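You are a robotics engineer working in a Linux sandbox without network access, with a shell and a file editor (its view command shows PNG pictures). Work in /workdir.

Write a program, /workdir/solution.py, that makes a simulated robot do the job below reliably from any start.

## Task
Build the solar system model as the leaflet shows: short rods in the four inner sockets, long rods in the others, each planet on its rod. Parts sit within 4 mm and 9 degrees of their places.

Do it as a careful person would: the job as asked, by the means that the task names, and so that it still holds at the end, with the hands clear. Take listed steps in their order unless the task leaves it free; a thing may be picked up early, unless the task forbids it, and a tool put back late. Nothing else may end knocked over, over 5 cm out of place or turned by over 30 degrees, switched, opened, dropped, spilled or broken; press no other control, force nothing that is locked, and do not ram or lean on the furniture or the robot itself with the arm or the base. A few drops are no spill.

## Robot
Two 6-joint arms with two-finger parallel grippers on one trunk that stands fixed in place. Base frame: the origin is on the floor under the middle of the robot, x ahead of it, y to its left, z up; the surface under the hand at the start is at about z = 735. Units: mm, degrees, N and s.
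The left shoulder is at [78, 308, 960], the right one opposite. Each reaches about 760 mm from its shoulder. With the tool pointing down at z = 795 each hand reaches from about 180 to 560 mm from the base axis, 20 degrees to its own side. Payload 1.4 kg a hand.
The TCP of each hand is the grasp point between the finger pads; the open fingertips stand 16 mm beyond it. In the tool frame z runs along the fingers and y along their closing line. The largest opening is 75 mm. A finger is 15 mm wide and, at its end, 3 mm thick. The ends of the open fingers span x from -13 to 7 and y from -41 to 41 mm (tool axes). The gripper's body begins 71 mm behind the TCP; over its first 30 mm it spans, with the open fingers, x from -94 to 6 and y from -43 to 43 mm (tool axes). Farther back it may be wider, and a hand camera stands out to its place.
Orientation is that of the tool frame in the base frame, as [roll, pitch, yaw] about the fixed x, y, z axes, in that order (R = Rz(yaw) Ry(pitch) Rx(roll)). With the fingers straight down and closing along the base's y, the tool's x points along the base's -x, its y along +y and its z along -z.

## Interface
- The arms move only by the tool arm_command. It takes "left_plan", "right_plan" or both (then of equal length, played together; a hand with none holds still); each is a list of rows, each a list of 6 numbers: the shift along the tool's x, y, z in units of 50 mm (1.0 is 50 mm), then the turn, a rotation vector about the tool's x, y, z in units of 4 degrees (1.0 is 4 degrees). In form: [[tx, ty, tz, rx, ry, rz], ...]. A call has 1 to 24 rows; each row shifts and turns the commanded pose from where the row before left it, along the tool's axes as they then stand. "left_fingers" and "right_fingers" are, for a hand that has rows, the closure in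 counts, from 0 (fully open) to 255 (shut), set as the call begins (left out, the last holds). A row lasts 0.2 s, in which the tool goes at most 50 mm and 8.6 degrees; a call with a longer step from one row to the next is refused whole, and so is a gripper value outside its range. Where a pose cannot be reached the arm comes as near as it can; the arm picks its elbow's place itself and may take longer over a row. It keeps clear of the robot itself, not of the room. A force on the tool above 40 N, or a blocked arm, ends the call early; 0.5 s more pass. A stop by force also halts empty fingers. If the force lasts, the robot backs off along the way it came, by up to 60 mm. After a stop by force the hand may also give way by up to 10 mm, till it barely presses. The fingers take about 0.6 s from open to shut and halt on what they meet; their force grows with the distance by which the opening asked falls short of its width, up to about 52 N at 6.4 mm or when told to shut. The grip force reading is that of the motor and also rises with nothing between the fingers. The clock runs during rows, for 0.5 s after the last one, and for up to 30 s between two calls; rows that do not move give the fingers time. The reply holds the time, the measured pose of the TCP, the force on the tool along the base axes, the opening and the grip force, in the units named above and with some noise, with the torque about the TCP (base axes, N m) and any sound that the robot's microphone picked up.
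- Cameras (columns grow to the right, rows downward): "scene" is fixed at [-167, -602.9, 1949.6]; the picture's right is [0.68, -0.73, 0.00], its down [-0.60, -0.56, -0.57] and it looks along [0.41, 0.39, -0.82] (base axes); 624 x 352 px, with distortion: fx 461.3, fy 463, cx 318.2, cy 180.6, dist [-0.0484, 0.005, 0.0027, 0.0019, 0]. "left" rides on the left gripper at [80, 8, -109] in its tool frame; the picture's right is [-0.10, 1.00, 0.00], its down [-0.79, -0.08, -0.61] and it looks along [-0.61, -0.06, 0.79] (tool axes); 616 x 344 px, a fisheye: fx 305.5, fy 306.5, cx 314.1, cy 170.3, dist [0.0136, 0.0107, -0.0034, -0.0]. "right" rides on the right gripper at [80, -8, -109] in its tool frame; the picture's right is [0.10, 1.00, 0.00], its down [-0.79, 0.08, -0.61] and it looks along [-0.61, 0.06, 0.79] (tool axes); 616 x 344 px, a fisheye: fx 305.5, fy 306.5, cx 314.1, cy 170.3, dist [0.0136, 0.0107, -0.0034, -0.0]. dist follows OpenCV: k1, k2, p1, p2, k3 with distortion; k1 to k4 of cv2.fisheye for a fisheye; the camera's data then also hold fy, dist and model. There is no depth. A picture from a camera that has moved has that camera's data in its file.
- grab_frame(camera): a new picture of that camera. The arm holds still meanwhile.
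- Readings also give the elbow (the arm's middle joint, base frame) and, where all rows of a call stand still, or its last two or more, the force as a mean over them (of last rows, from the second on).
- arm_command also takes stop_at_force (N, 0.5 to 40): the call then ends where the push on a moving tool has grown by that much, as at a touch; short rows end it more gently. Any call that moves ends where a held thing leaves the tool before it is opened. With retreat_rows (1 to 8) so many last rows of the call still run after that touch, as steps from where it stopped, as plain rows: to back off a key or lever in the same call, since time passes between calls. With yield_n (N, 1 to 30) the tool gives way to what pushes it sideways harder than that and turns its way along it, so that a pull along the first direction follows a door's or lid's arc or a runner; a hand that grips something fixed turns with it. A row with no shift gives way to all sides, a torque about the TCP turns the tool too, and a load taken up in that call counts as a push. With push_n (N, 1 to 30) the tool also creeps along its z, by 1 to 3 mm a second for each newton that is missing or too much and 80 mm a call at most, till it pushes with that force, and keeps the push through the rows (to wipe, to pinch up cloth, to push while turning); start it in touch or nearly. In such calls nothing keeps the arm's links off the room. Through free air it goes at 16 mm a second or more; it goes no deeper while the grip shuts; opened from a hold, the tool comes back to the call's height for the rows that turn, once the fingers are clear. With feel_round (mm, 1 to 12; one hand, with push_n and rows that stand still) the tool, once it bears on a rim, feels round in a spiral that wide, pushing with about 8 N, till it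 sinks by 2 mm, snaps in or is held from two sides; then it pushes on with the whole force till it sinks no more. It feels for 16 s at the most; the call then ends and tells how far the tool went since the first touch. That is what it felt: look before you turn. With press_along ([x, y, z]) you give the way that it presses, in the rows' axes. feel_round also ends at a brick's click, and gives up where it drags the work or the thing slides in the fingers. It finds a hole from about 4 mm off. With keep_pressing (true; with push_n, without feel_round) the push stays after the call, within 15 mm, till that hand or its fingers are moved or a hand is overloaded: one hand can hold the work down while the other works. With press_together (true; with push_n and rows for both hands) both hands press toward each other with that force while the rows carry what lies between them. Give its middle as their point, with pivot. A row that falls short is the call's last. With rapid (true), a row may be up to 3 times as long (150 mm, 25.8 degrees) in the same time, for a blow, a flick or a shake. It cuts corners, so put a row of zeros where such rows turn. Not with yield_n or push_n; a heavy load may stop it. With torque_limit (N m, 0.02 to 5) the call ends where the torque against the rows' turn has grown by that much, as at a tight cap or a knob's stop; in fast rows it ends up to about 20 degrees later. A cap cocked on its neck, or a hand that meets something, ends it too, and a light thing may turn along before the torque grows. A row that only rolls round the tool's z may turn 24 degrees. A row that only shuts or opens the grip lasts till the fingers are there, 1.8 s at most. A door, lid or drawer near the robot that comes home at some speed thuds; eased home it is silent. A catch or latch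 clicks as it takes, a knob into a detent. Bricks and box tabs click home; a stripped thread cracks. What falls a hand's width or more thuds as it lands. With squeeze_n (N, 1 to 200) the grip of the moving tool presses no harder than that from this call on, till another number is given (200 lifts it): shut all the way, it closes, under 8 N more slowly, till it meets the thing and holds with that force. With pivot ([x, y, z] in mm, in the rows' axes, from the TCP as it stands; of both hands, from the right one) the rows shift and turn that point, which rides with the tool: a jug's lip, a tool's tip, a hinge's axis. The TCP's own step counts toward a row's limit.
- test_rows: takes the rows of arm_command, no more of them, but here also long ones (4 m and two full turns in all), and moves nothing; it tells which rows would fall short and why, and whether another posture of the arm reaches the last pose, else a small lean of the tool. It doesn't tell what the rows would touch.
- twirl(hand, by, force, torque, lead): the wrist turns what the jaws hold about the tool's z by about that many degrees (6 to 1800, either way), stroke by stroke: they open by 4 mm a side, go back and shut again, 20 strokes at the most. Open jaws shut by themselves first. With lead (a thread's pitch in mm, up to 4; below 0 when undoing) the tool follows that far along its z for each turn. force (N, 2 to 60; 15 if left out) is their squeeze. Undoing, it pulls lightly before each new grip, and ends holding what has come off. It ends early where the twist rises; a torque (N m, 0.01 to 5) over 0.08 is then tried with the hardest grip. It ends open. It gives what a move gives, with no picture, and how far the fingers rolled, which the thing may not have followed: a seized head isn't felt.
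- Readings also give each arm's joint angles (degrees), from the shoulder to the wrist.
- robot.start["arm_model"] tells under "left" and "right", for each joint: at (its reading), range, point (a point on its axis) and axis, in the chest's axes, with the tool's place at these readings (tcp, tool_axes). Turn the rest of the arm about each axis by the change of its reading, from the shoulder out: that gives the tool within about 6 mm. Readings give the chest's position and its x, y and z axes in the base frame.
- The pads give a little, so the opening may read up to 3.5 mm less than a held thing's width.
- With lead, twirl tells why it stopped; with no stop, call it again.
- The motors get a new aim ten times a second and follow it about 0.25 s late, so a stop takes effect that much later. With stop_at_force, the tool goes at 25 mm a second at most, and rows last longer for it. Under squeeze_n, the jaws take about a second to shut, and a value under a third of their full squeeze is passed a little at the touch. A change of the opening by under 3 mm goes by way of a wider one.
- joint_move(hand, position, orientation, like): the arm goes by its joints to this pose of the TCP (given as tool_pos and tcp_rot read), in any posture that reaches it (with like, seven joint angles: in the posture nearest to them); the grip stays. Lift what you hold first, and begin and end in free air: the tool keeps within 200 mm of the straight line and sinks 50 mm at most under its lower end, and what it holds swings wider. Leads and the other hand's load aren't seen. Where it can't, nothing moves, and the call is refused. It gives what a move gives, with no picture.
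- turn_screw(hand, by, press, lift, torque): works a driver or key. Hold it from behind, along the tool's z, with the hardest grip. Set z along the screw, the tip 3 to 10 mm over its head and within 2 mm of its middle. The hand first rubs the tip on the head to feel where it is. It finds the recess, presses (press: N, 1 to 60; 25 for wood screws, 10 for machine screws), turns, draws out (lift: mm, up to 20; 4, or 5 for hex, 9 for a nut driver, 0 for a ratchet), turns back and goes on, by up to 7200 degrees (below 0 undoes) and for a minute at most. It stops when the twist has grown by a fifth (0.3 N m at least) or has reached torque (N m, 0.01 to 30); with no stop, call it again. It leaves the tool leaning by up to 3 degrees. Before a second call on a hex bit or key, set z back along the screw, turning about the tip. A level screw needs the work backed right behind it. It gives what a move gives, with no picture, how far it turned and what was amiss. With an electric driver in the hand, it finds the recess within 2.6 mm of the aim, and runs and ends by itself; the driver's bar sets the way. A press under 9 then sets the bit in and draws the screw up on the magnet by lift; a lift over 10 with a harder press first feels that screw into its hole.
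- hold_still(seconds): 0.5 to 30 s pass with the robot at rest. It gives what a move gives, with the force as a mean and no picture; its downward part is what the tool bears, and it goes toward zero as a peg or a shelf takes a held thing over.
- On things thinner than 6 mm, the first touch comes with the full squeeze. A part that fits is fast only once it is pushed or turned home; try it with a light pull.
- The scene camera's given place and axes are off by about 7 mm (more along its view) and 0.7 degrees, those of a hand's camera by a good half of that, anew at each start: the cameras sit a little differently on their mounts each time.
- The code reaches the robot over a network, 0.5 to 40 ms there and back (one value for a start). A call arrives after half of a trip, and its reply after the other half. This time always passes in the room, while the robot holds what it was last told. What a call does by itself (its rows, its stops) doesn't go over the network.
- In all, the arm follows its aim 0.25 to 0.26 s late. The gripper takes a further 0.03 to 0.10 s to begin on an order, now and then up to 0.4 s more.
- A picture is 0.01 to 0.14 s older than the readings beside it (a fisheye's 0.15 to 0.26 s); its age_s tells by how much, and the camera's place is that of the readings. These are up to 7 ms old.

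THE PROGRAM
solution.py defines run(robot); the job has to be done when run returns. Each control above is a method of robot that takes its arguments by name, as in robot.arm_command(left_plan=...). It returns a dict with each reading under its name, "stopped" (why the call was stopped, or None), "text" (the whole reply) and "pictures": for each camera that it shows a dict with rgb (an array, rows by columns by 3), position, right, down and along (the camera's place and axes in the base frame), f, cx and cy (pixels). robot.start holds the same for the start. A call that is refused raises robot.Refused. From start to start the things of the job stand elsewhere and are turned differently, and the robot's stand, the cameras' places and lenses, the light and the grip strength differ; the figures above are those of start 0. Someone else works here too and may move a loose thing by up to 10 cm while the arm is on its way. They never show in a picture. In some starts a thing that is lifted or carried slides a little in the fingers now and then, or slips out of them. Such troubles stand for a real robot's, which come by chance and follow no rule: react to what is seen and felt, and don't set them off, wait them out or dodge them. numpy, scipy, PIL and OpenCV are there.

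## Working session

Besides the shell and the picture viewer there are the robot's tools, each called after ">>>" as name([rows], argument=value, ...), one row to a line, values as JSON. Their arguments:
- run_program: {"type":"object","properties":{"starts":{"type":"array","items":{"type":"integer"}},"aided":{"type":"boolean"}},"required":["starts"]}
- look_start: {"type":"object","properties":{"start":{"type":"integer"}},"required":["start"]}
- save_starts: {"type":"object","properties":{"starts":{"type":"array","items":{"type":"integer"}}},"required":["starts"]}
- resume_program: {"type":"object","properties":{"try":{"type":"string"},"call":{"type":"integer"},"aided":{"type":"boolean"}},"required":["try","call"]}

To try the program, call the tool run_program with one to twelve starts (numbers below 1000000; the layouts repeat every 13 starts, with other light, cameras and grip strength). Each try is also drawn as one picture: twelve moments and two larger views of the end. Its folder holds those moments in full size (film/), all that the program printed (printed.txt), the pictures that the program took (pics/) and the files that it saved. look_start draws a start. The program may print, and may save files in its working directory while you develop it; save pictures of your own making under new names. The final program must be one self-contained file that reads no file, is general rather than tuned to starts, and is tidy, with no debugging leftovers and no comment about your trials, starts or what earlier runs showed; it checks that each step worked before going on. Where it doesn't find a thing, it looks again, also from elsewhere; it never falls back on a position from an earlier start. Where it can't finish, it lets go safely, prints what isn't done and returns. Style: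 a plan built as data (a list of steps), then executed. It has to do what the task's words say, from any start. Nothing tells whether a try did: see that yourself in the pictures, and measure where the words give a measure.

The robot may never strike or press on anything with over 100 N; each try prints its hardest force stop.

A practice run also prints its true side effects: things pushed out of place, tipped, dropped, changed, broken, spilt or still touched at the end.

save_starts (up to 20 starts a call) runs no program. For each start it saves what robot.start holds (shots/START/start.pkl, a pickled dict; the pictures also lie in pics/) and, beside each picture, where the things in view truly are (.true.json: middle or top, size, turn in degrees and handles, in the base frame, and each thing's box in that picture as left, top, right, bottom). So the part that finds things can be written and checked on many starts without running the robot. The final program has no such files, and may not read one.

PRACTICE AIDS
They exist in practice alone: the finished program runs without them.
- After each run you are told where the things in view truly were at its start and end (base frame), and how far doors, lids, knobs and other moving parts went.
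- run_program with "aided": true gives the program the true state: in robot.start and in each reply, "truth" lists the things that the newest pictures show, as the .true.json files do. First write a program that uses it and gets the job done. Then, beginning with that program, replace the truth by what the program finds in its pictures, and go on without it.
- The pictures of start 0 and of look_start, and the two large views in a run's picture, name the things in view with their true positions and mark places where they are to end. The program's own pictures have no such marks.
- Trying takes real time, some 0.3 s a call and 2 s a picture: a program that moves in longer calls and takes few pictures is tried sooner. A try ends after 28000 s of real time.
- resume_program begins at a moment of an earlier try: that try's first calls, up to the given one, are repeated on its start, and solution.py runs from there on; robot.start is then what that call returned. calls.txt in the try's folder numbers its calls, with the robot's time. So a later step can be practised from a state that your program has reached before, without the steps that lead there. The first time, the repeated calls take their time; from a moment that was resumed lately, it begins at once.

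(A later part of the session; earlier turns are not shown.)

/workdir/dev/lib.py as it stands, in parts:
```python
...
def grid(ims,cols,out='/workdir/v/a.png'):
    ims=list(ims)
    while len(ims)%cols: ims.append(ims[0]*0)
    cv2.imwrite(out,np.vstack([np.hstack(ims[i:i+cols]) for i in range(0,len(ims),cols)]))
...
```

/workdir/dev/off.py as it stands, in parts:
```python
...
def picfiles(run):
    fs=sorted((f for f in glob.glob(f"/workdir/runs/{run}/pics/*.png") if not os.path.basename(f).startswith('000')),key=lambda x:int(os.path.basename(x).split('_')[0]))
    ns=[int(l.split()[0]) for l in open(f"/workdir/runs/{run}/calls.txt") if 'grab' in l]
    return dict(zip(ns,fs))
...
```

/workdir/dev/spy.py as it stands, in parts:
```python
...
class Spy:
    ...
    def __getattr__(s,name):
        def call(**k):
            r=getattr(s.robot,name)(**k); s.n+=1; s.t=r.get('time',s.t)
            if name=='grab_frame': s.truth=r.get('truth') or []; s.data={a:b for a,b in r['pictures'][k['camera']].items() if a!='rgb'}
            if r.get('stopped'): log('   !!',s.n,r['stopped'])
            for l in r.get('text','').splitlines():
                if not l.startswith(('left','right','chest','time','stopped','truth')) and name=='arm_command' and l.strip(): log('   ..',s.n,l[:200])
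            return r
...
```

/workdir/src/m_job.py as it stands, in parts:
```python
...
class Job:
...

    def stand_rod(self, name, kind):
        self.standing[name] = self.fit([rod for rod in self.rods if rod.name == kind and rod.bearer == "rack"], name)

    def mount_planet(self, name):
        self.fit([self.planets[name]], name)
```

>>> run_program(starts=[26,27,28,29,30,31,32,34,35,36,37,38], aided=true)

```text
start 26: the program ran to its end; ended at 742 s after 424 calls; force stops 0; side effects: planet rod on the floor; picture: runs/016_start26/film.png
truly, at the start (base frame, mm): solar system base middle [468.0, -73.0, 766.0], turned -87.0 degrees; short rod middle [363.0, 181.0, 773.0], turned -86.0 degrees; small grey planet middle [384.0, -384.0, 754.0], turned -58.0 degrees; short rod middle [367.0, 121.0, 773.0], turned -86.0 degrees; cream planet middle [481.0, -335.0, 766.0], turned -94.0 degrees; short rod middle [422.0, 185.0, 773.0], turned -86.0 degrees; blue and green planet middle [297.0, -435.0, 758.0], turned -39.0 degrees; short rod middle [427.0, 125.0, 773.0], turned -86.0 degrees; red planet middle [336.0, -354.0, 756.0], turned 4.0 degrees; long rod middle [482.0, 189.0, 790.0], turned -86.0 degrees; striped orange planet middle [598.0, -189.0, 760.0], turned -19.0 degrees; long rod middle [487.0, 130.0, 790.0], turned -86.0 degrees; ringed yellow planet middle [486.0, -444.0, 762.0], turned 90.0 degrees; long rod middle [542.0, 194.0, 790.0], turned -86.0 degrees; teal planet middle [282.0, -241.0, 753.0], turned 5.0 degrees; long rod middle [546.0, 134.0, 790.0], turned -86.0 degrees
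truly, at the end (base frame, mm): solar system base middle [468.0, -73.0, 766.0], turned -87.0 degrees; short rod middle [430.0, -127.0, 783.0], turned -116.0 degrees; small grey planet middle [353.0, -500.0, 746.0], turned -36.0 degrees; short rod middle [450.0, -19.0, 783.0], turned -96.0 degrees; cream planet middle [430.0, -127.0, 817.0], turned -54.0 degrees; short rod middle [393.0, -61.0, 783.0], turned -135.0 degrees; blue and green planet middle [393.0, -61.0, 817.0], turned -21.0 degrees; short rod middle [504.0, -151.0, 783.0], turned -106.0 degrees; red planet middle [504.0, -151.0, 815.0], turned -26.0 degrees; long rod middle [384.0, 11.0, 800.0], turned -116.0 degrees; striped orange planet middle [598.0, -189.0, 760.0], turned -19.0 degrees; long rod middle [369.0, -486.0, 739.0], turned 86.0 degrees; ringed yellow planet middle [572.0, -101.0, 856.0], turned 130.0 degrees; teal planet middle [384.0, 10.0, 855.0], turned -75.0 degrees; long rod middle [572.0, -101.0, 800.0], turned -96.0 degrees; dark blue planet middle [641.0, -416.0, 752.0], turned -97.0 degrees

start 27: the program ran to its end; ended at 762 s after 435 calls; force stops 3, the hardest at 40 N; side effects: planet saturn on the floor; picture: runs/016_start27/film.png
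truly, at the start (base frame, mm): solar system base middle [501.0, 130.0, 766.0], turned -94.0 degrees; short rod middle [422.0, 392.0, 773.0], turned -92.0 degrees; small grey planet middle [364.0, -242.0, 754.0], turned 11.0 degrees; short rod middle [420.0, 332.0, 773.0], turned -92.0 degrees; cream planet middle [678.0, -149.0, 750.0], turned 117.0 degrees; short rod middle [482.0, 390.0, 773.0], turned -92.0 degrees; blue and green planet middle [345.0, -194.0, 758.0], turned -71.0 degrees; short rod middle [480.0, 330.0, 773.0], turned -92.0 degrees; red planet middle [372.0, -45.0, 747.0], turned -19.0 degrees; long rod middle [542.0, 389.0, 790.0], turned -92.0 degrees; striped orange planet middle [572.0, -113.0, 768.0], turned 31.0 degrees; long rod middle [540.0, 329.0, 790.0], turned -92.0 degrees; ringed yellow planet middle [631.0, -284.0, 754.0], turned 77.0 degrees; long rod middle [602.0, 387.0, 790.0], turned -92.0 degrees; teal planet middle [411.0, -180.0, 761.0], turned -112.0 degrees; long rod middle [600.0, 327.0, 790.0], turned -92.0 degrees
truly, at the end (base frame, mm): solar system base middle [501.0, 130.0, 766.0], turned -94.0 degrees; short rod middle [491.0, 184.0, 783.0], turned -132.0 degrees; small grey planet middle [491.0, 184.0, 813.0], turned 21.0 degrees; short rod middle [457.0, 80.0, 783.0], turned -122.0 degrees; cream planet middle [678.0, -149.0, 750.0], turned 117.0 degrees; short rod middle [528.0, 48.0, 783.0], turned -131.0 degrees; blue and green planet middle [428.0, 150.0, 817.0], turned -51.0 degrees; short rod middle [428.0, 150.0, 783.0], turned -112.0 degrees; red planet middle [294.0, -473.0, 748.0], turned -85.0 degrees; long rod middle [569.0, 199.0, 800.0], turned -112.0 degrees; striped orange planet middle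 [569.0, 199.0, 861.0], turned 23.0 degrees; long rod middle [429.0, 223.0, 800.0], turned -103.0 degrees; ringed yellow planet middle [139.0, -545.0, 19.0], turned 114.0 degrees; long rod middle [460.0, 9.0, 800.0], turned -141.0 degrees; teal planet middle [472.0, -409.0, 753.0], turned -68.0 degrees; long rod middle [602.0, 89.0, 800.0], turned -112.0 degrees

start 28: the program ran to its end; ended at 688 s after 390 calls; force stops 0; side effects: none; picture: runs/016_start28/film.png
truly, at the start (base frame, mm): solar system base middle [464.0, 70.0, 766.0], turned -95.0 degrees; short rod middle [372.0, 348.0, 773.0], turned -97.0 degrees; small grey planet middle [343.0, -299.0, 754.0], turned 41.0 degrees; short rod middle [365.0, 288.0, 773.0], turned -97.0 degrees; cream planet middle [647.0, -233.0, 750.0], turned -51.0 degrees; short rod middle [432.0, 340.0, 773.0], turned -97.0 degrees; blue and green planet middle [361.0, -216.0, 758.0], turned 127.0 degrees; short rod middle [425.0, 281.0, 773.0], turned -97.0 degrees; red planet middle [323.0, -120.0, 748.0], turned -81.0 degrees; long rod middle [491.0, 333.0, 790.0], turned -97.0 degrees; striped orange planet middle [545.0, -146.0, 768.0], turned 75.0 degrees; long rod middle [484.0, 274.0, 790.0], turned -97.0 degrees; ringed yellow planet middle [535.0, -339.0, 754.0], turned 45.0 degrees; long rod middle [551.0, 326.0, 790.0], turned -97.0 degrees; teal planet middle [397.0, -155.0, 761.0], turned -151.0 degrees; long rod middle [544.0, 266.0, 790.0], turned -97.0 degrees
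truly, at the end (base frame, mm): solar system base middle [464.0, 70.0, 766.0], turned -95.0 degrees; short rod middle [454.0, 125.0, 783.0], turned -136.0 degrees; small grey planet middle [454.0, 125.0, 813.0], turned 90.0 degrees; short rod middle [419.0, 21.0, 783.0], turned -137.0 degrees; cream planet middle [647.0, -233.0, 750.0], turned -51.0 degrees; short rod middle [489.0, -12.0, 783.0], turned -137.0 degrees; blue and green planet middle [391.0, 91.0, 817.0], turned 47.0 degrees; short rod middle [391.0, 91.0, 783.0], turned -126.0 degrees; red planet middle [489.0, -12.0, 815.0], turned 119.0 degrees; long rod middle [392.0, 164.0, 800.0], turned -117.0 degrees; striped orange planet middle [509.0, -94.0, 760.0], turned 53.0 degrees; long rod middle [563.0, 28.0, 800.0], turned -127.0 degrees; ringed yellow planet middle [563.0, 28.0, 856.0], turned 135.0 degrees; long rod middle [532.0, 138.0, 800.0], turned -117.0 degrees; teal planet middle [392.0, 164.0, 855.0], turned 29.0 degrees; long rod middle [421.0, -50.0, 800.0], turned -147.0 degrees

start 29: the program ran to its end; ended at 699 s after 392 calls; force stops 0; side effects: none; picture: runs/016_start29/film.png
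truly, at the start (base frame, mm): solar system base middle [474.0, 104.0, 766.0], turned -90.0 degrees; short rod middle [362.0, 399.0, 773.0], turned -91.0 degrees; small grey planet middle [277.0, -1.0, 746.0], turned -135.0 degrees; short rod middle [361.0, 339.0, 773.0], turned -91.0 degrees; cream planet middle [537.0, -300.0, 750.0], turned -107.0 degrees; short rod middle [422.0, 398.0, 773.0], turned -91.0 degrees; blue and green planet middle [280.0, -170.0, 750.0], turned -171.0 degrees; short rod middle [421.0, 338.0, 773.0], turned -91.0 degrees; red planet middle [336.0, -181.0, 756.0], turned -148.0 degrees; long rod middle [482.0, 397.0, 790.0], turned -91.0 degrees; striped orange planet middle [628.0, -228.0, 760.0], turned -164.0 degrees; long rod middle [481.0, 337.0, 790.0], turned -91.0 degrees; ringed yellow planet middle [463.0, -107.0, 763.0], turned 12.0 degrees; long rod middle [542.0, 395.0, 790.0], turned -91.0 degrees; teal planet middle [376.0, -349.0, 753.0], turned 125.0 degrees; long rod middle [541.0, 335.0, 790.0], turned -91.0 degrees
truly, at the end (base frame, mm): solar system base middle [474.0, 104.0, 766.0], turned -90.0 degrees; short rod middle [460.0, 158.0, 783.0], turned -141.0 degrees; small grey planet middle [460.0, 158.0, 813.0], turned -105.0 degrees; short rod middle [433.0, 52.0, 783.0], turned -131.0 degrees; cream planet middle [433.0, 52.0, 817.0], turned -66.0 degrees; short rod middle [505.0, 24.0, 783.0], turned -121.0 degrees; blue and green planet middle [399.0, 120.0, 817.0], turned -22.0 degrees; short rod middle [399.0, 120.0, 783.0], turned -121.0 degrees; red planet middle [505.0, 24.0, 815.0], turned 22.0 degrees; long rod middle [576.0, 70.0, 800.0], turned -121.0 degrees; striped orange planet middle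 [403.0, -462.0, 759.0], turned -11.0 degrees; long rod middle [395.0, 192.0, 800.0], turned -121.0 degrees; ringed yellow planet middle [463.0, -107.0, 763.0], turned 12.0 degrees; long rod middle [536.0, 178.0, 800.0], turned -111.0 degrees; teal planet middle [295.0, -471.0, 753.0], turned 44.0 degrees; long rod middle [440.0, -18.0, 800.0], turned -132.0 degrees

start 30: the program ran to its end; ended at 757 s after 426 calls; force stops 0; side effects: planet venus on the floor; planet rod on the floor; planet rod on the floor; picture: runs/016_start30/film.png
truly, at the start (base frame, mm): solar system base middle [496.0, 3.0, 766.0], turned -99.0 degrees; short rod middle [399.0, 288.0, 773.0], turned -90.0 degrees; small grey planet middle [464.0, -382.0, 746.0], turned -17.0 degrees; short rod middle [398.0, 228.0, 773.0], turned -90.0 degrees; cream planet middle [713.0, -221.0, 750.0], turned 120.0 degrees; short rod middle [459.0, 288.0, 773.0], turned -90.0 degrees; blue and green planet middle [351.0, -245.0, 758.0], turned -106.0 degrees; short rod middle [458.0, 228.0, 773.0], turned -90.0 degrees; red planet middle [365.0, -191.0, 756.0], turned -83.0 degrees; long rod middle [519.0, 287.0, 790.0], turned -90.0 degrees; striped orange planet middle [632.0, -372.0, 760.0], turned 149.0 degrees; long rod middle [518.0, 227.0, 790.0], turned -90.0 degrees; ringed yellow planet middle [525.0, -263.0, 762.0], turned -171.0 degrees; long rod middle [579.0, 287.0, 790.0], turned -90.0 degrees; teal planet middle [406.0, -391.0, 753.0], turned -76.0 degrees; long rod middle [578.0, 227.0, 790.0], turned -90.0 degrees
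truly, at the end (base frame, mm): solar system base middle [496.0, 3.0, 766.0], turned -99.0 degrees; short rod middle [424.0, 30.0, 783.0], turned -131.0 degrees; small grey planet middle [489.0, 59.0, 813.0], turned 34.0 degrees; short rod middle [490.0, 59.0, 783.0], turned -120.0 degrees; cream planet middle [103.0, -470.0, 15.0], turned -106.0 degrees; blue and green planet middle [424.0, 30.0, 817.0], turned -77.0 degrees; short rod middle [448.0, -42.0, 783.0], turned -122.0 degrees; red planet middle [365.0, -191.0, 756.0], turned -83.0 degrees; long rod middle [431.0, 101.0, 800.0], turned -121.0 degrees; striped orange planet middle [346.0, -468.0, 760.0], turned -138.0 degrees; long rod middle [569.0, 67.0, 800.0], turned -111.0 degrees; ringed yellow planet middle [525.0, -263.0, 762.0], turned -171.0 degrees; long rod middle [579.0, 289.0, 790.0], turned -90.0 degrees; teal planet middle [431.0, 101.0, 855.0], turned 144.0 degrees; long rod middle [702.0, 696.0, 4.0], turned -105.0 degrees; dark blue planet middle [708.0, -291.0, 752.0], turned -73.0 degrees

start 31: the program ran to its end; ended at 622 s after 365 calls; force stops 0; side effects: none; picture: runs/016_start31/film.png
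truly, at the start (base frame, mm): solar system base middle [374.0, -17.0, 766.0], turned -91.0 degrees; short rod middle [301.0, 242.0, 773.0], turned -91.0 degrees; small grey planet middle [282.0, -437.0, 746.0], turned 73.0 degrees; short rod middle [301.0, 182.0, 773.0], turned -91.0 degrees; cream planet middle [415.0, -252.0, 758.0], turned -170.0 degrees; short rod middle [361.0, 241.0, 773.0], turned -91.0 degrees; blue and green planet middle [251.0, -348.0, 758.0], turned -19.0 degrees; short rod middle [361.0, 181.0, 773.0], turned -91.0 degrees; red planet middle [230.0, -257.0, 748.0], turned 142.0 degrees; long rod middle [421.0, 241.0, 790.0], turned -91.0 degrees; striped orange planet middle [509.0, -277.0, 776.0], turned -90.0 degrees; long rod middle [421.0, 181.0, 790.0], turned -91.0 degrees; ringed yellow planet middle [494.0, -445.0, 754.0], turned 169.0 degrees; long rod middle [481.0, 240.0, 790.0], turned -91.0 degrees; teal planet middle [337.0, -258.0, 761.0], turned 6.0 degrees; long rod middle [481.0, 180.0, 790.0], turned -91.0 degrees
truly, at the end (base frame, mm): solar system base middle [374.0, -17.0, 766.0], turned -91.0 degrees; short rod middle [361.0, 37.0, 783.0], turned -121.0 degrees; small grey planet middle [361.0, 37.0, 813.0], turned -166.0 degrees; short rod middle [332.0, -68.0, 783.0], turned -122.0 degrees; cream planet middle [332.0, -68.0, 817.0], turned -100.0 degrees; short rod middle [300.0, 1.0, 783.0], turned -132.0 degrees; blue and green planet middle [300.0, 1.0, 817.0], turned 91.0 degrees; short rod middle [404.0, -97.0, 783.0], turned -120.0 degrees; red planet middle [404.0, -97.0, 815.0], turned 113.0 degrees; long rod middle [297.0, 73.0, 800.0], turned -121.0 degrees; striped orange planet middle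 [438.0, 56.0, 861.0], turned -50.0 degrees; long rod middle [438.0, 56.0, 800.0], turned -101.0 degrees; ringed yellow planet middle [477.0, -371.0, 762.0], turned 81.0 degrees; long rod middle [338.0, -139.0, 800.0], turned -140.0 degrees; teal planet middle [297.0, 73.0, 855.0], turned 7.0 degrees; long rod middle [476.0, -53.0, 800.0], turned -111.0 degrees

start 32: the program ran to its end; ended at 732 s after 411 calls; force stops 0; side effects: none; picture: runs/016_start32/film.png
truly, at the start (base frame, mm): solar system base middle [363.0, 22.0, 766.0], turned -91.0 degrees; short rod middle [254.0, 294.0, 773.0], turned -95.0 degrees; small grey planet middle [223.0, -379.0, 746.0], turned 52.0 degrees; short rod middle [249.0, 234.0, 773.0], turned -95.0 degrees; cream planet middle [385.0, -196.0, 758.0], turned -86.0 degrees; short rod middle [314.0, 289.0, 773.0], turned -95.0 degrees; blue and green planet middle [216.0, -293.0, 758.0], turned 140.0 degrees; short rod middle [309.0, 229.0, 773.0], turned -95.0 degrees; red planet middle [174.0, -238.0, 748.0], turned 161.0 degrees; long rod middle [373.0, 284.0, 790.0], turned -95.0 degrees; striped orange planet middle [512.0, -391.0, 760.0], turned 135.0 degrees; long rod middle [368.0, 224.0, 790.0], turned -95.0 degrees; ringed yellow planet middle [387.0, -389.0, 754.0], turned -65.0 degrees; long rod middle [433.0, 279.0, 790.0], turned -95.0 degrees; teal planet middle [259.0, -223.0, 761.0], turned 28.0 degrees; long rod middle [428.0, 219.0, 790.0], turned -95.0 degrees
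truly, at the end (base frame, mm): solar system base middle [363.0, 22.0, 766.0], turned -91.0 degrees; short rod middle [321.0, -30.0, 783.0], turned -125.0 degrees; small grey planet middle [349.0, 76.0, 813.0], turned -88.0 degrees; short rod middle [349.0, 76.0, 783.0], turned -114.0 degrees; cream planet middle [321.0, -30.0, 817.0], turned -66.0 degrees; short rod middle [289.0, 39.0, 783.0], turned -145.0 degrees; blue and green planet middle [289.0, 39.0, 817.0], turned -60.0 degrees; short rod middle [394.0, -59.0, 783.0], turned -75.0 degrees; red planet middle [394.0, -58.0, 815.0], turned 101.0 degrees; long rod middle [465.0, -13.0, 800.0], turned -135.0 degrees; striped orange planet middle [224.0, -485.0, 759.0], turned 47.0 degrees; long rod middle [328.0, -100.0, 800.0], turned -144.0 degrees; ringed yellow planet middle [465.0, -13.0, 856.0], turned 175.0 degrees; long rod middle [285.0, 110.0, 800.0], turned -135.0 degrees; teal planet middle [227.0, -285.0, 761.0], turned 30.0 degrees; long rod middle [426.0, 95.0, 800.0], turned -116.0 degrees

start 34: the program ran to its end; ended at 574 s after 316 calls; force stops 0; side effects: none; picture: runs/016_start34/film.png
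truly, at the start (base frame, mm): solar system base middle [406.0, 79.0, 766.0], turned -93.0 degrees; short rod middle [316.0, 342.0, 773.0], turned -89.0 degrees; small grey planet middle [309.0, -222.0, 754.0], turned 30.0 degrees; short rod middle [317.0, 282.0, 773.0], turned -89.0 degrees; cream planet middle [564.0, -257.0, 750.0], turned 72.0 degrees; short rod middle [376.0, 343.0, 773.0], turned -89.0 degrees; blue and green planet middle [258.0, -270.0, 758.0], turned 107.0 degrees; short rod middle [377.0, 283.0, 773.0], turned -89.0 degrees; red planet middle [232.0, -333.0, 748.0], turned -59.0 degrees; long rod middle [436.0, 344.0, 790.0], turned -89.0 degrees; striped orange planet middle [541.0, -152.0, 768.0], turned -178.0 degrees; long rod middle [437.0, 284.0, 790.0], turned -89.0 degrees; ringed yellow planet middle [542.0, -334.0, 754.0], turned -6.0 degrees; long rod middle [496.0, 346.0, 790.0], turned -89.0 degrees; teal planet middle [250.0, -120.0, 753.0], turned 129.0 degrees; long rod middle [497.0, 286.0, 790.0], turned -89.0 degrees
truly, at the end (base frame, mm): solar system base middle [406.0, 79.0, 766.0], turned -93.0 degrees; short rod middle [395.0, 134.0, 783.0], turned -130.0 degrees; small grey planet middle [395.0, 134.0, 813.0], turned 71.0 degrees; short rod middle [363.0, 29.0, 783.0], turned -129.0 degrees; cream planet middle [363.0, 30.0, 817.0], turned 123.0 degrees; short rod middle [333.0, 99.0, 783.0], turned -139.0 degrees; blue and green planet middle [333.0, 99.0, 817.0], turned 37.0 degrees; short rod middle [434.0, -2.0, 783.0], turned -129.0 degrees; red planet middle [434.0, -2.0, 815.0], turned 121.0 degrees; long rod middle [332.0, 171.0, 800.0], turned -119.0 degrees; striped orange planet middle [339.0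, -470.0, 760.0], turned 160.0 degrees; long rod middle [507.0, 40.0, 800.0], turned -119.0 degrees; ringed yellow planet middle [507.0, 40.0, 856.0], turned 63.0 degrees; long rod middle [367.0, -42.0, 800.0], turned -149.0 degrees; teal planet middle [332.0, 171.0, 855.0], turned -21.0 degrees; long rod middle [472.0, 150.0, 800.0], turned -109.0 degrees

start 35: the program ran to its end; ended at 693 s after 381 calls; force stops 0; side effects: none; picture: runs/016_start35/film.png
truly, at the start (base frame, mm): solar system base middle [412.0, 37.0, 766.0], turned -90.0 degrees; short rod middle [309.0, 353.0, 773.0], turned -95.0 degrees; small grey planet middle [233.0, -258.0, 746.0], turned -129.0 degrees; short rod middle [304.0, 293.0, 773.0], turned -95.0 degrees; cream planet middle [523.0, -282.0, 758.0], turned 26.0 degrees; short rod middle [369.0, 348.0, 773.0], turned -95.0 degrees; blue and green planet middle [260.0, -320.0, 750.0], turned 78.0 degrees; short rod middle [364.0, 288.0, 773.0], turned -95.0 degrees; red planet middle [258.0, -204.0, 756.0], turned 140.0 degrees; long rod middle [429.0, 343.0, 790.0], turned -95.0 degrees; striped orange planet middle [509.0, -177.0, 776.0], turned -90.0 degrees; long rod middle [423.0, 283.0, 790.0], turned -95.0 degrees; ringed yellow planet middle [525.0, -356.0, 754.0], turned 13.0 degrees; long rod middle [488.0, 338.0, 790.0], turned -95.0 degrees; teal planet middle [354.0, -146.0, 761.0], turned -2.0 degrees; long rod middle [483.0, 278.0, 790.0], turned -95.0 degrees
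truly, at the end (base frame, mm): solar system base middle [412.0, 37.0, 766.0], turned -90.0 degrees; short rod middle [372.0, -15.0, 783.0], turned -155.0 degrees; small grey planet middle [398.0, 91.0, 813.0], turned 30.0 degrees; short rod middle [397.0, 91.0, 783.0], turned -126.0 degrees; cream planet middle [372.0, -15.0, 817.0], turned 56.0 degrees; short rod middle [445.0, -43.0, 783.0], turned -136.0 degrees; blue and green planet middle [338.0, 52.0, 817.0], turned -72.0 degrees; short rod middle [338.0, 52.0, 783.0], turned -135.0 degrees; red planet middle [445.0, -43.0, 815.0], turned 30.0 degrees; long rod middle [333.0, 124.0, 800.0], turned -135.0 degrees; striped orange planet middle [333.0, -466.0, 760.0], turned -100.0 degrees; long rod middle [474.0, 112.0, 800.0], turned -126.0 degrees; ringed yellow planet middle [515.0, 4.0, 856.0], turned -97.0 degrees; long rod middle [380.0, -86.0, 800.0], turned -146.0 degrees; teal planet middle [333.0, 124.0, 855.0], turned 180.0 degrees; long rod middle [515.0, 4.0, 800.0], turned -126.0 degrees

start 36: the program ran to its end; ended at 617 s after 357 calls; force stops 0; side effects: none; picture: runs/016_start36/film.png
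truly, at the start (base frame, mm): solar system base middle [409.0, -24.0, 766.0], turned -91.0 degrees; short rod middle [309.0, 253.0, 773.0], turned -94.0 degrees; small grey planet middle [322.0, -444.0, 746.0], turned 78.0 degrees; short rod middle [304.0, 194.0, 773.0], turned -94.0 degrees; cream planet middle [408.0, -214.0, 750.0], turned 67.0 degrees; short rod middle [368.0, 249.0, 773.0], turned -94.0 degrees; blue and green planet middle [255.0, -317.0, 758.0], turned -113.0 degrees; short rod middle [364.0, 189.0, 773.0], turned -94.0 degrees; red planet middle [227.0, -237.0, 748.0], turned -147.0 degrees; long rod middle [428.0, 244.0, 790.0], turned -94.0 degrees; striped orange planet middle [526.0, -300.0, 768.0], turned -179.0 degrees; long rod middle [424.0, 184.0, 790.0], turned -94.0 degrees; ringed yellow planet middle [455.0, -459.0, 754.0], turned 167.0 degrees; long rod middle [488.0, 240.0, 790.0], turned -94.0 degrees; teal planet middle [352.0, -301.0, 761.0], turned -137.0 degrees; long rod middle [483.0, 180.0, 790.0], turned -94.0 degrees
truly, at the end (base frame, mm): solar system base middle [409.0, -24.0, 766.0], turned -91.0 degrees; short rod middle [395.0, 30.0, 783.0], turned -124.0 degrees; small grey planet middle [395.0, 30.0, 813.0], turned 148.0 degrees; short rod middle [367.0, -76.0, 783.0], turned -124.0 degrees; cream planet middle [368.0, -76.0, 817.0], turned 17.0 degrees; short rod middle [334.0, -7.0, 783.0], turned -135.0 degrees; blue and green planet middle [334.0, -8.0, 817.0], turned -13.0 degrees; short rod middle [440.0, -104.0, 783.0], turned -126.0 degrees; red planet middle [440.0, -104.0, 815.0], turned -26.0 degrees; long rod middle [472.0, 50.0, 800.0], turned -115.0 degrees; striped orange planet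 middle [472.0, 49.0, 861.0], turned -128.0 degrees; long rod middle [331.0, 64.0, 800.0], turned -114.0 degrees; ringed yellow planet middle [511.0, -58.0, 856.0], turned -142.0 degrees; long rod middle [511.0, -58.0, 800.0], turned -124.0 degrees; teal planet middle [330.0, 64.0, 855.0], turned -106.0 degrees; long rod middle [375.0, -146.0, 800.0], turned -134.0 degrees

start 37: the program ran to its end; ended at 643 s after 361 calls; force stops 0; side effects: planet jupiter on the floor; picture: runs/016_start37/film.png
truly, at the start (base frame, mm): solar system base middle [459.0, 20.0, 766.0], turned -87.0 degrees; short rod middle [373.0, 286.0, 773.0], turned -95.0 degrees; small grey planet middle [377.0, -285.0, 754.0], turned -95.0 degrees; short rod middle [368.0, 226.0, 773.0], turned -95.0 degrees; cream planet middle [543.0, -392.0, 750.0], turned 31.0 degrees; short rod middle [433.0, 281.0, 773.0], turned -95.0 degrees; blue and green planet middle [360.0, -175.0, 750.0], turned 5.0 degrees; short rod middle [428.0, 221.0, 773.0], turned -95.0 degrees; red planet middle [297.0, -396.0, 748.0], turned -100.0 degrees; long rod middle [493.0, 276.0, 790.0], turned -95.0 degrees; striped orange planet middle [559.0, -227.0, 776.0], turned -90.0 degrees; long rod middle [488.0, 216.0, 790.0], turned -95.0 degrees; ringed yellow planet middle [480.0, -275.0, 762.0], turned 31.0 degrees; long rod middle [552.0, 271.0, 790.0], turned -95.0 degrees; teal planet middle [362.0, -394.0, 753.0], turned -57.0 degrees; long rod middle [548.0, 212.0, 790.0], turned -95.0 degrees
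truly, at the end (base frame, mm): solar system base middle [459.0, 20.0, 766.0], turned -87.0 degrees; short rod middle [442.0, 74.0, 783.0], turned -124.0 degrees; small grey planet middle [442.0, 74.0, 813.0], turned -55.0 degrees; short rod middle [421.0, -34.0, 783.0], turned -135.0 degrees; cream planet middle [372.0, -468.0, 749.0], turned 14.0 degrees; short rod middle [495.0, -58.0, 783.0], turned -134.0 degrees; blue and green planet middle [384.0, 32.0, 817.0], turned 56.0 degrees; short rod middle [384.0, 32.0, 783.0], turned -124.0 degrees; red planet middle [495.0, -58.0, 815.0], turned -31.0 degrees; long rod middle [375.0, 104.0, 800.0], turned -125.0 degrees; striped orange planet middle [-78.0, -559.0, 24.0], turned -101.0 degrees; long rod middle [563.0, -8.0, 800.0], turned -115.0 degrees; ringed yellow planet middle [335.0, -472.0, 755.0], turned 83.0 degrees; long rod middle [432.0, -104.0, 800.0], turned -145.0 degrees; teal planet middle [423.0, -438.0, 753.0], turned -56.0 degrees; long rod middle [517.0, 98.0, 800.0], turned -104.0 degrees

start 38: the program ran to its end; ended at 574 s after 323 calls; force stops 0; side effects: none; picture: runs/016_start38/film.png
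truly, at the start (base frame, mm): solar system base middle [416.0, 64.0, 766.0], turned -89.0 degrees; short rod middle [311.0, 332.0, 773.0], turned -94.0 degrees; small grey planet middle [237.0, -80.0, 746.0], turned -82.0 degrees; short rod middle [307.0, 272.0, 773.0], turned -94.0 degrees; cream planet middle [456.0, -254.0, 758.0], turned -179.0 degrees; short rod middle [371.0, 328.0, 773.0], turned -94.0 degrees; blue and green planet middle [246.0, -329.0, 750.0], turned -99.0 degrees; short rod middle [367.0, 268.0, 773.0], turned -94.0 degrees; red planet middle [292.0, -154.0, 756.0], turned -26.0 degrees; long rod middle [431.0, 324.0, 790.0], turned -94.0 degrees; striped orange planet middle [576.0, -106.0, 759.0], turned 142.0 degrees; long rod middle [427.0, 264.0, 790.0], turned -94.0 degrees; ringed yellow planet middle [531.0, -297.0, 762.0], turned -135.0 degrees; long rod middle [491.0, 320.0, 790.0], turned -94.0 degrees; teal planet middle [304.0, -248.0, 761.0], turned -169.0 degrees; long rod middle [486.0, 260.0, 790.0], turned -94.0 degrees
truly, at the end (base frame, mm): solar system base middle [416.0, 64.0, 766.0], turned -89.0 degrees; short rod middle [401.0, 117.0, 783.0], turned -133.0 degrees; small grey planet middle [401.0, 117.0, 813.0], turned -41.0 degrees; short rod middle [377.0, 11.0, 783.0], turned -124.0 degrees; cream planet middle [377.0, 11.0, 817.0], turned 140.0 degrees; short rod middle [331.0, 469.0, 765.0], turned -95.0 degrees; blue and green planet middle [341.0, 78.0, 817.0], turned 20.0 degrees; short rod middle [341.0, 78.0, 783.0], turned -123.0 degrees; red planet middle [292.0, -154.0, 756.0], turned -26.0 degrees; long rod middle [520.0, 32.0, 800.0], turned -125.0 degrees; striped orange planet middle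 [343.0, -467.0, 759.0], turned 153.0 degrees; long rod middle [335.0, 149.0, 800.0], turned -114.0 degrees; ringed yellow planet middle [520.0, 33.0, 856.0], turned -54.0 degrees; long rod middle [477.0, 139.0, 800.0], turned -114.0 degrees; teal planet middle [335.0, 149.0, 855.0], turned 82.0 degrees; long rod middle [386.0, -60.0, 800.0], turned -134.0 degrees
```

```bash
cd /workdir; for s in 26 27 28 29 30 31 32 34 35 36 37 38; do echo "#### $s"; awk '/=====/{step=$4" "$5} /TROUBLE|!!|^   \.\.|Trace|Error/{print step" |"$0}' runs/016_start$s/out.txt | sed 's/  */ /g;s/mount_planet//;s/stand_rod/rod/' | cut -c1-170; done
```

```text
#### 26
 Mercury | 175 318 TROUBLE in seat the Mercury does not go home
rod Jupiter | 291 512 TROUBLE in seat the long rod does not go home
rod Neptune | 355 623 TROUBLE in travel the arm does not get there
rod Neptune | .. 360 heard: thud, thud, thud
#### 27
 Venus | 160 286 TROUBLE in pick Venus is not where it was
 Venus | !! 164 stopped in row 3 (right hand): the force on the tool passed its limit at 40 N (the readings are from after the stop); the commanded pose is now the measur
 Venus | .. 164 stops so far: 1, the hardest at 40 N
 Venus | !! 165 stopped in row 4 (right hand): the force on the tool passed its limit at 40 N (the readings are from after the stop); the commanded pose is now the measur
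 Venus | .. 165 stops so far: 2, the hardest at 40 N
 Venus | 165 295 TROUBLE in travel the arm does not get there
 Earth | .. 166 stops so far: 2, the hardest at 40 N
 Earth | .. 168 stops so far: 2, the hardest at 40 N
 Earth | .. 169 stops so far: 2, the hardest at 40 N
 Earth | .. 171 stops so far: 2, the hardest at 40 N
 Earth | .. 173 stops so far: 2, the hardest at 40 N
 Earth | .. 175 stops so far: 2, the hardest at 40 N
 Earth | .. 177 stops so far: 2, the hardest at 40 N
 Earth | .. 179 stops so far: 2, the hardest at 40 N
 Earth | .. 181 stops so far: 2, the hardest at 40 N
 Earth | .. 182 stops so far: 2, the hardest at 40 N
 Earth | .. 184 stops so far: 2, the hardest at 40 N
 Earth | .. 185 stops so far: 2, the hardest at 40 N
 Mars | .. 187 stops so far: 2, the hardest at 40 N
 Mars | .. 189 stops so far: 2, the hardest at 40 N
 Mars | .. 190 stops so far: 2, the hardest at 40 N
 Mars | .. 192 stops so far: 2, the hardest at 40 N
 Mars | .. 194 stops so far: 2, the hardest at 40 N
 Mars | .. 196 stops so far: 2, the hardest at 40 N
 Mars | .. 198 stops so far: 2, the hardest at 40 N
 Mars | .. 200 stops so far: 2, the hardest at 40 N
 Mars | .. 202 stops so far: 2, the hardest at 40 N
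 Mars | .. 204 stops so far: 2, the hardest at 40 N
 Mars | .. 206 stops so far: 2, the hardest at 40 N
 Mars | .. 208 stops so far: 2, the hardest at 40 N
 Mars | .. 209 stops so far: 2, the hardest at 40 N
 Mars | .. 211 stops so far: 2, the hardest at 40 N
 Mars | .. 213 stops so far: 2, the hardest at 40 N
 Mars | .. 215 stops so far: 2, the hardest at 40 N
 Mars | .. 216 stops so far: 2, the hardest at 40 N
 Mars | .. 218 stops so far: 2, the hardest at 40 N
 Mars | .. 220 stops so far: 2, the hardest at 40 N
 Mars | .. 222 stops so far: 2, the hardest at 40 N
 Mars | .. 224 stops so far: 2, the hardest at 40 N
 Mars | .. 225 stops so far: 2, the hardest at 40 N
 Mars | .. 227 stops so far: 2, the hardest at 40 N
 Mars | .. 229 stops so far: 2, the hardest at 40 N
 Mars | 229 404 TROUBLE in seat the Mars does not go home
 Mars | .. 231 stops so far: 2, the hardest at 40 N
 Mars | .. 232 stops so far: 2, the hardest at 40 N
 Mars | .. 233 stops so far: 2, the hardest at 40 N
 Mars | .. 234 stops so far: 2, the hardest at 40 N
rod Jupiter | .. 235 stops so far: 2, the hardest at 40 N
rod Jupiter | .. 236 stops so far: 2, the hardest at 40 N
rod Jupiter | .. 238 stops so far: 2, the hardest at 40 N
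rod Jupiter | .. 239 stops so far: 2, the hardest at 40 N
rod Jupiter | .. 241 stops so far: 2, the hardest at 40 N
rod Jupiter | .. 243 stops so far: 2, the hardest at 40 N
rod Jupiter | .. 245 stops so far: 2, the hardest at 40 N
rod Jupiter | .. 247 stops so far: 2, the hardest at 40 N
rod Jupiter | .. 249 stops so far: 2, the hardest at 40 N
rod Jupiter | .. 251 stops so far: 2, the hardest at 40 N
rod Jupiter | .. 253 stops so far: 2, the hardest at 40 N
rod Jupiter | .. 254 stops so far: 2, the hardest at 40 N
rod Jupiter | .. 256 stops so far: 2, the hardest at 40 N
rod Jupiter | .. 257 stops so far: 2, the hardest at 40 N
rod Saturn | .. 259 stops so far: 2, the hardest at 40 N
rod Saturn | .. 261 stops so far: 2, the hardest at 40 N
rod Saturn | .. 262 stops so far: 2, the hardest at 40 N
rod Saturn | .. 264 stops so far: 2, the hardest at 40 N
rod Saturn | .. 266 stops so far: 2, the hardest at 40 N
rod Saturn | .. 268 stops so far: 2, the hardest at 40 N
rod Saturn | .. 270 stops so far: 2, the hardest at 40 N
rod Saturn | .. 272 stops so far: 2, the hardest at 40 N
rod Saturn | .. 274 stops so far: 2, the hardest at 40 N
rod Saturn | .. 275 stops so far: 2, the hardest at 40 N
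rod Saturn | .. 277 stops so far: 2, the hardest at 40 N
rod Saturn | .. 278 stops so far: 2, the hardest at 40 N
rod Uranus | .. 280 stops so far: 2, the hardest at 40 N
rod Uranus | .. 282 stops so far: 2, the hardest at 40 N
rod Uranus | .. 283 stops so far: 2, the hardest at 40 N
rod Uranus | .. 285 stops so far: 2, the hardest at 40 N
rod Uranus | .. 287 stops so far: 2, the hardest at 40 N
rod Uranus | .. 289 stops so far: 2, the hardest at 40 N
rod Uranus | .. 291 stops so far: 2, the hardest at 40 N
rod Uranus | .. 293 stops so far: 2, the hardest at 40 N
rod Uranus | .. 294 stops so far: 2, the hardest at 40 N
rod Uranus | .. 296 stops so far: 2, the hardest at 40 N
rod Uranus | .. 297 stops so far: 2, the hardest at 40 N
rod Neptune | .. 299 stops so far: 2, the hardest at 40 N
rod Neptune | .. 301 stops so far: 2, the hardest at 40 N
rod Neptune | .. 302 stops so far: 2, the hardest at 40 N
rod Neptune | .. 304 stops so far: 2, the hardest at 40 N
rod Neptune | .. 306 stops so far: 2, the hardest at 40 N
rod Neptune | .. 308 stops so far: 2, the hardest at 40 N
rod Neptune | .. 310 stops so far: 2, the hardest at 40 N
rod Neptune | .. 312 stops so far: 2, the hardest at 40 N
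rod Neptune | .. 314 stops so far: 2, the hardest at 40 N
rod Neptune | .. 316 stops so far: 2, the hardest at 40 N
rod Neptune | .. 317 stops so far: 2, the hardest at 40 N
rod Neptune | .. 319 stops so far: 2, the hardest at 40 N
rod Neptune | .. 320 stops so far: 2, the hardest at 40 N
 Jupiter | .. 322 stops so far: 2, the hardest at 40 N
 Jupiter | .. 323 stops so far: 2, the hardest at 40 N
 Jupiter | .. 324 stops so far: 2, the hardest at 40 N
 Jupiter | .. 326 stops so far: 2, the hardest at 40 N
 Jupiter | .. 327 stops so far: 2, the hardest at 40 N
 Jupiter | .. 329 stops so far: 2, the hardest at 40 N
 Jupiter | .. 331 stops so far: 2, the hardest at 40 N
 Jupiter | .. 333 stops so far: 2, the hardest at 40 N
 Jupiter | .. 335 stops so far: 2, the hardest at 40 N
 Jupiter | .. 337 stops so far: 2, the hardest at 40 N
 Jupiter | .. 339 stops so far: 2, the hardest at 40 N
 Jupiter | .. 340 stops so far: 2, the hardest at 40 N
 Jupiter | .. 342 stops so far: 2, the hardest at 40 N
 Jupiter | .. 343 stops so far: 2, the hardest at 40 N
 Saturn | .. 345 stops so far: 2, the hardest at 40 N
 Saturn | .. 346 stops so far: 2, the hardest at 40 N
 Saturn | .. 348 stops so far: 2, the hardest at 40 N
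 Saturn | .. 349 stops so far: 2, the hardest at 40 N
 Saturn | .. 351 stops so far: 2, the hardest at 40 N
 Saturn | .. 353 stops so far: 2, the hardest at 40 N
 Saturn | .. 354 stops so far: 2, the hardest at 40 N
 Saturn | .. 355 stops so far: 2, the hardest at 40 N
 Saturn | 355 613 TROUBLE in travel the arm does not get there
 Saturn | .. 357 stops so far: 2, the hardest at 40 N
 Saturn | .. 358 stops so far: 2, the hardest at 40 N
 Saturn | .. 359 stops so far: 2, the hardest at 40 N
 Saturn | .. 360 stops so far: 2, the hardest at 40 N
 Uranus | .. 361 stops so far: 2, the hardest at 40 N
 Uranus | .. 363 stops so far: 2, the hardest at 40 N
 Uranus | .. 364 stops so far: 2, the hardest at 40 N
 Uranus | .. 366 stops so far: 2, the hardest at 40 N
 Uranus | .. 368 stops so far: 2, the hardest at 40 N
 Uranus | 369 642 TROUBLE in look the base is not where it was
 Uranus | .. 371 stops so far: 2, the hardest at 40 N
 Uranus | .. 372 stops so far: 2, the hardest at 40 N
 Uranus | .. 373 stops so far: 2, the hardest at 40 N
 Uranus | .. 374 stops so far: 2, the hardest at 40 N
 Uranus | !! 375 stopped in row 7 (right hand): the force on the tool passed its limit at 40 N (the readings are from after the stop); the commanded pose is now the measu
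 Uranus | .. 375 stops so far: 3, the hardest at 40 N
 Uranus | 375 658 TROUBLE in travel the arm does not get there
 Neptune | .. 376 stops so far: 3, the hardest at 40 N
 Neptune | .. 378 stops so far: 3, the hardest at 40 N
 Neptune | .. 379 stops so far: 3, the hardest at 40 N
 Neptune | .. 381 stops so far: 3, the hardest at 40 N
 Neptune | .. 383 stops so far: 3, the hardest at 40 N
 Neptune | .. 385 stops so far: 3, the hardest at 40 N
 Neptune | .. 387 stops so far: 3, the hardest at 40 N
 Neptune | .. 389 stops so far: 3, the hardest at 40 N
 Neptune | .. 391 stops so far: 3, the hardest at 40 N
 Neptune | .. 393 stops so far: 3, the hardest at 40 N
 Neptune | .. 394 stops so far: 3, the hardest at 40 N
 Neptune | .. 396 stops so far: 3, the hardest at 40 N
 Neptune | .. 397 stops so far: 3, the hardest at 40 N
 Neptune | .. 399 stops so far: 3, the hardest at 40 N
 Neptune | .. 401 stops so far: 3, the hardest at 40 N
 Neptune | .. 402 stops so far: 3, the hardest at 40 N
 Neptune | .. 404 stops so far: 3, the hardest at 40 N
 Neptune | .. 405 stops so far: 3, the hardest at 40 N
 Neptune | .. 407 stops so far: 3, the hardest at 40 N
 Neptune | .. 409 stops so far: 3, the hardest at 40 N
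 Neptune | .. 411 stops so far: 3, the hardest at 40 N
 Neptune | .. 413 stops so far: 3, the hardest at 40 N
 Neptune | .. 415 stops so far: 3, the hardest at 40 N
 Neptune | .. 416 stops so far: 3, the hardest at 40 N
 Neptune | .. 418 stops so far: 3, the hardest at 40 N
 Neptune | .. 419 stops so far: 3, the hardest at 40 N
 Neptune | .. 421 stops so far: 3, the hardest at 40 N
 Neptune | .. 423 stops so far: 3, the hardest at 40 N
 Neptune | .. 425 stops so far: 3, the hardest at 40 N
 Neptune | .. 426 stops so far: 3, the hardest at 40 N
 Neptune | .. 428 stops so far: 3, the hardest at 40 N
 Neptune | 428 745 TROUBLE in seat the Neptune does not go home
 Neptune | .. 430 stops so far: 3, the hardest at 40 N
 Neptune | .. 431 stops so far: 3, the hardest at 40 N
 Neptune | .. 432 heard: thud, thud
 Neptune | .. 432 stops so far: 3, the hardest at 40 N
 Neptune | .. 433 stops so far: 3, the hardest at 40 N
 Neptune | .. 434 stops so far: 3, the hardest at 40 N
 Neptune | .. 435 stops so far: 3, the hardest at 40 N
#### 28
 Jupiter | !! 283 stopped in row 11 (right hand): the held thing left the tool; the commanded pose is now the measured one
 Jupiter | .. 283 heard: thud
 Jupiter | 283 499 TROUBLE in travel the part is not between the fingers
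 Jupiter | 288 509 TROUBLE in travel the arm does not get there
#### 29
 Jupiter | 289 510 TROUBLE in travel the arm does not get there
 Uranus | 338 597 TROUBLE in seat the Uranus does not go home
 Uranus | 344 613 TROUBLE in travel the arm does not get there
 Neptune | 385 683 TROUBLE in seat the Neptune does not go home
#### 30
rod Mars | 110 203 TROUBLE in travel the arm does not get there
rod Mars | .. 115 heard: thud
 Venus | 178 322 TROUBLE in seat the Venus does not go home
 Mars | 220 394 TROUBLE in travel the arm does not get there
rod Saturn | 268 472 TROUBLE in look the rack is not where it was
rod Saturn | 273 482 TROUBLE in travel the arm does not get there
rod Neptune | 354 613 TROUBLE in seat the long rod does not go home
rod Neptune | .. 358 heard: thud
 Jupiter | 371 649 TROUBLE in look the base is not where it was
 Jupiter | .. 375 heard: thud, thud
 Neptune | 423 749 TROUBLE in travel the arm does not get there
#### 31
 Saturn | 328 557 TROUBLE in pick the part is not between the fingers
 Uranus | .. 333 heard: thud
 Neptune | 359 610 TROUBLE in pick Neptune is not where it was
#### 32
 Jupiter | 325 576 TROUBLE in seat the Jupiter does not go home
 Uranus | 354 632 TROUBLE in pick Uranus is not where it was
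 Neptune | 402 711 TROUBLE in seat the Neptune does not go home
#### 34
 Jupiter | 258 456 TROUBLE in look the base is not where it was
 Neptune | 306 552 TROUBLE in travel the arm does not get there
 Neptune | 311 562 TROUBLE in travel the arm does not get there
#### 35
 Jupiter | 313 553 TROUBLE in look the base is not where it was
#### 36
#### 37
 Venus | 169 303 TROUBLE in look the base is not where it was
 Jupiter | 326 572 TROUBLE in look the base is not where it was
 Saturn | 343 606 TROUBLE in look the base is not where it was
 Saturn | .. 347 heard: thud, thud
 Uranus | 352 628 TROUBLE in pick Uranus is not where it was
#### 38
rod Mars | 85 165 TROUBLE in travel the arm does not get there
 Mars | 161 299 TROUBLE in travel the arm does not get there
 Jupiter | 255 455 TROUBLE in look the base is not where it was
```

```bash
cd /workdir; sed -i "s/'stopped','truth'/'stopped','truth','stops so'/" dev/spy.py; sed -i '/stops so far/d' runs/016_*/out.txt
cat > dev/ex.sh <<'EOF'
#!/bin/bash
# ex.sh run from to [grep -v pattern]
awk -v a=$2 -v b=$3 '{n=$1; if(n==".."||n=="!!") n=$2; if(n>=a&&n<=b) print}' /workdir/runs/$1/out.txt | sed 's/  */ /g;s/\[ /[/g;s/ \]/]/g' | grep -vE "${4:-zzzz}" | cut -c1-170
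EOF
chmod +x dev/ex.sh; for x in "26 350 355" "29 283 289" "30 105 110" "30 218 220" "34 300 306" "38 80 85" "38 156 161"; do set -- $x; echo "## $1"; dev/ex.sh 016_start$1 $2 $3 " fit | line |grip|=====|released"; done
```

```text
## 26
 352 614 watch [19.09 0. 26.4] [-0.71 -0. -0.71] miss [-14.72 190.19 15.16] w 6.7 true [542.0, 195.0, 816.0] tilt 0 z [768.0, 863.0]
 355 623 TROUBLE in travel the arm does not get there
## 29
 286 502 watch [-0.04 0.05 3.25] [-0.79 -0. -0.61] miss [101.63 -261.82 -86.15] w 48.5 true [624.0, -230.0, 775.0] tilt 1 z [750.0, 800.0]
 289 510 TROUBLE in travel the arm does not get there
## 30
 107 195 watch [3.14 0. 15.23] [-0.49 -0. -0.87] miss [31.63 187.43 16.39] w 6.7 true [461.0, 288.0, 799.0] tilt 0 z [769.0, 829.0]
 110 203 TROUBLE in travel the arm does not get there
## 30
 220 394 TROUBLE in travel the arm does not get there
 220 394 PICK long rod left cost 0.5 open 24.0 pitch 30 [519. 229. 790.] rack
## 34
 302 536 PICK Neptune right cost 5.7 open 52.0 pitch 30 [603. -197. 749.] table
 306 552 TROUBLE in travel the arm does not get there
## 38
 82 157 watch [1.96 0. 17.] [-0.26 -0. -0.97] miss [36.46 178.8 17.61] w 6.5 true [371.0, 328.0, 801.0] tilt 0 z [771.0, 831.0]
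 85 165 TROUBLE in travel the arm does not get there
## 38
 161 299 TROUBLE in travel the arm does not get there
 161 299 PICK long rod left cost 0.3 open 24.0 pitch 8 [491. 318. 790.] rack
```

```bash
cd /workdir/dev; python3 - <<'EOF'
from off import *
ims=[]
for s,n in ((34,258),(37,169),(37,343),(27,369),(30,268),(35,313),(37,352),(31,359),(27,160)):
    im=cv2.imread(picfiles(f'016_start{s}')[n]); im=cv2.resize(im,None,fx=.8,fy=.8,interpolation=cv2.INTER_AREA); cv2.putText(im,f'{s} {n}',(4,14),0,.5,(0,255,255)); ims.append(im)
grid(ims,3)
EOF
cd ..; for x in "34 254 258" "37 164 169" "37 338 343" "27 364 369" "30 265 268"; do set -- $x; echo "## $1"; dev/ex.sh 016_start$1 $2 $3 " fit | line |grip|=====|released"; done
```

```text
## 34
 255 450 watch [-2.02 0.08 0.84] [-0.61 -0. -0.79] miss [48.33 -177.36 -41.53] w 47.8 true [540.0, -152.0, 785.0] tilt 1 z [760.0, 810.0]
 257 456 travel right [470. 152. 889.] err [2.06 0.52 3.9]
 258 456 TROUBLE in look the base is not where it was
## 37
 165 296 watch [-3.01 1.82 4.24] [-0.12 -0. -0.99] miss [4.47 1.27 18.56] w 29.1 true [430.0, -27.0, 827.0] tilt 4 z [811.0, 843.0]
 167 300 watch [-3.01 1.82 4.24] [-0.12 -0. -0.99] miss [5.13 0.74 18.39] w 29.1 true [430.0, -27.0, 827.0] tilt 4 z [811.0, 843.0]
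 169 303 TROUBLE in look the base is not where it was
## 37
 339 598 watch [-0.14 -0.1 1.32] [-0.79 0.04 -0.62] miss [162.07 -72.3 -72.08] w 56.0 true [482.0, -273.0, 784.0] tilt 3 z [763.0, 805.0]
 342 606 travel right [563. -10. 885.] err [-0.35 -1.19 -1.1]
 343 606 TROUBLE in look the base is not where it was
## 27
 367 637 watch [0.63 0.13 0.97] [-0.79 -0. -0.61] miss [-159.9 -113.76 -69.51] w 35.2 true [413.0, -181.0, 785.0] tilt 0 z [767.0, 803.0]
 368 642 travel right [428. 230. 884.] err [-2.91 -0.16 1.51]
 369 642 TROUBLE in look the base is not where it was
## 30
 266 468 PICK long rod left cost 0.6 open 24.0 pitch 45 [579. 227. 790.] rack
 267 472 travel left [543. 234. 855.] err [0.78 1.25 2.79]
 268 472 TROUBLE in look the rack is not where it was
```

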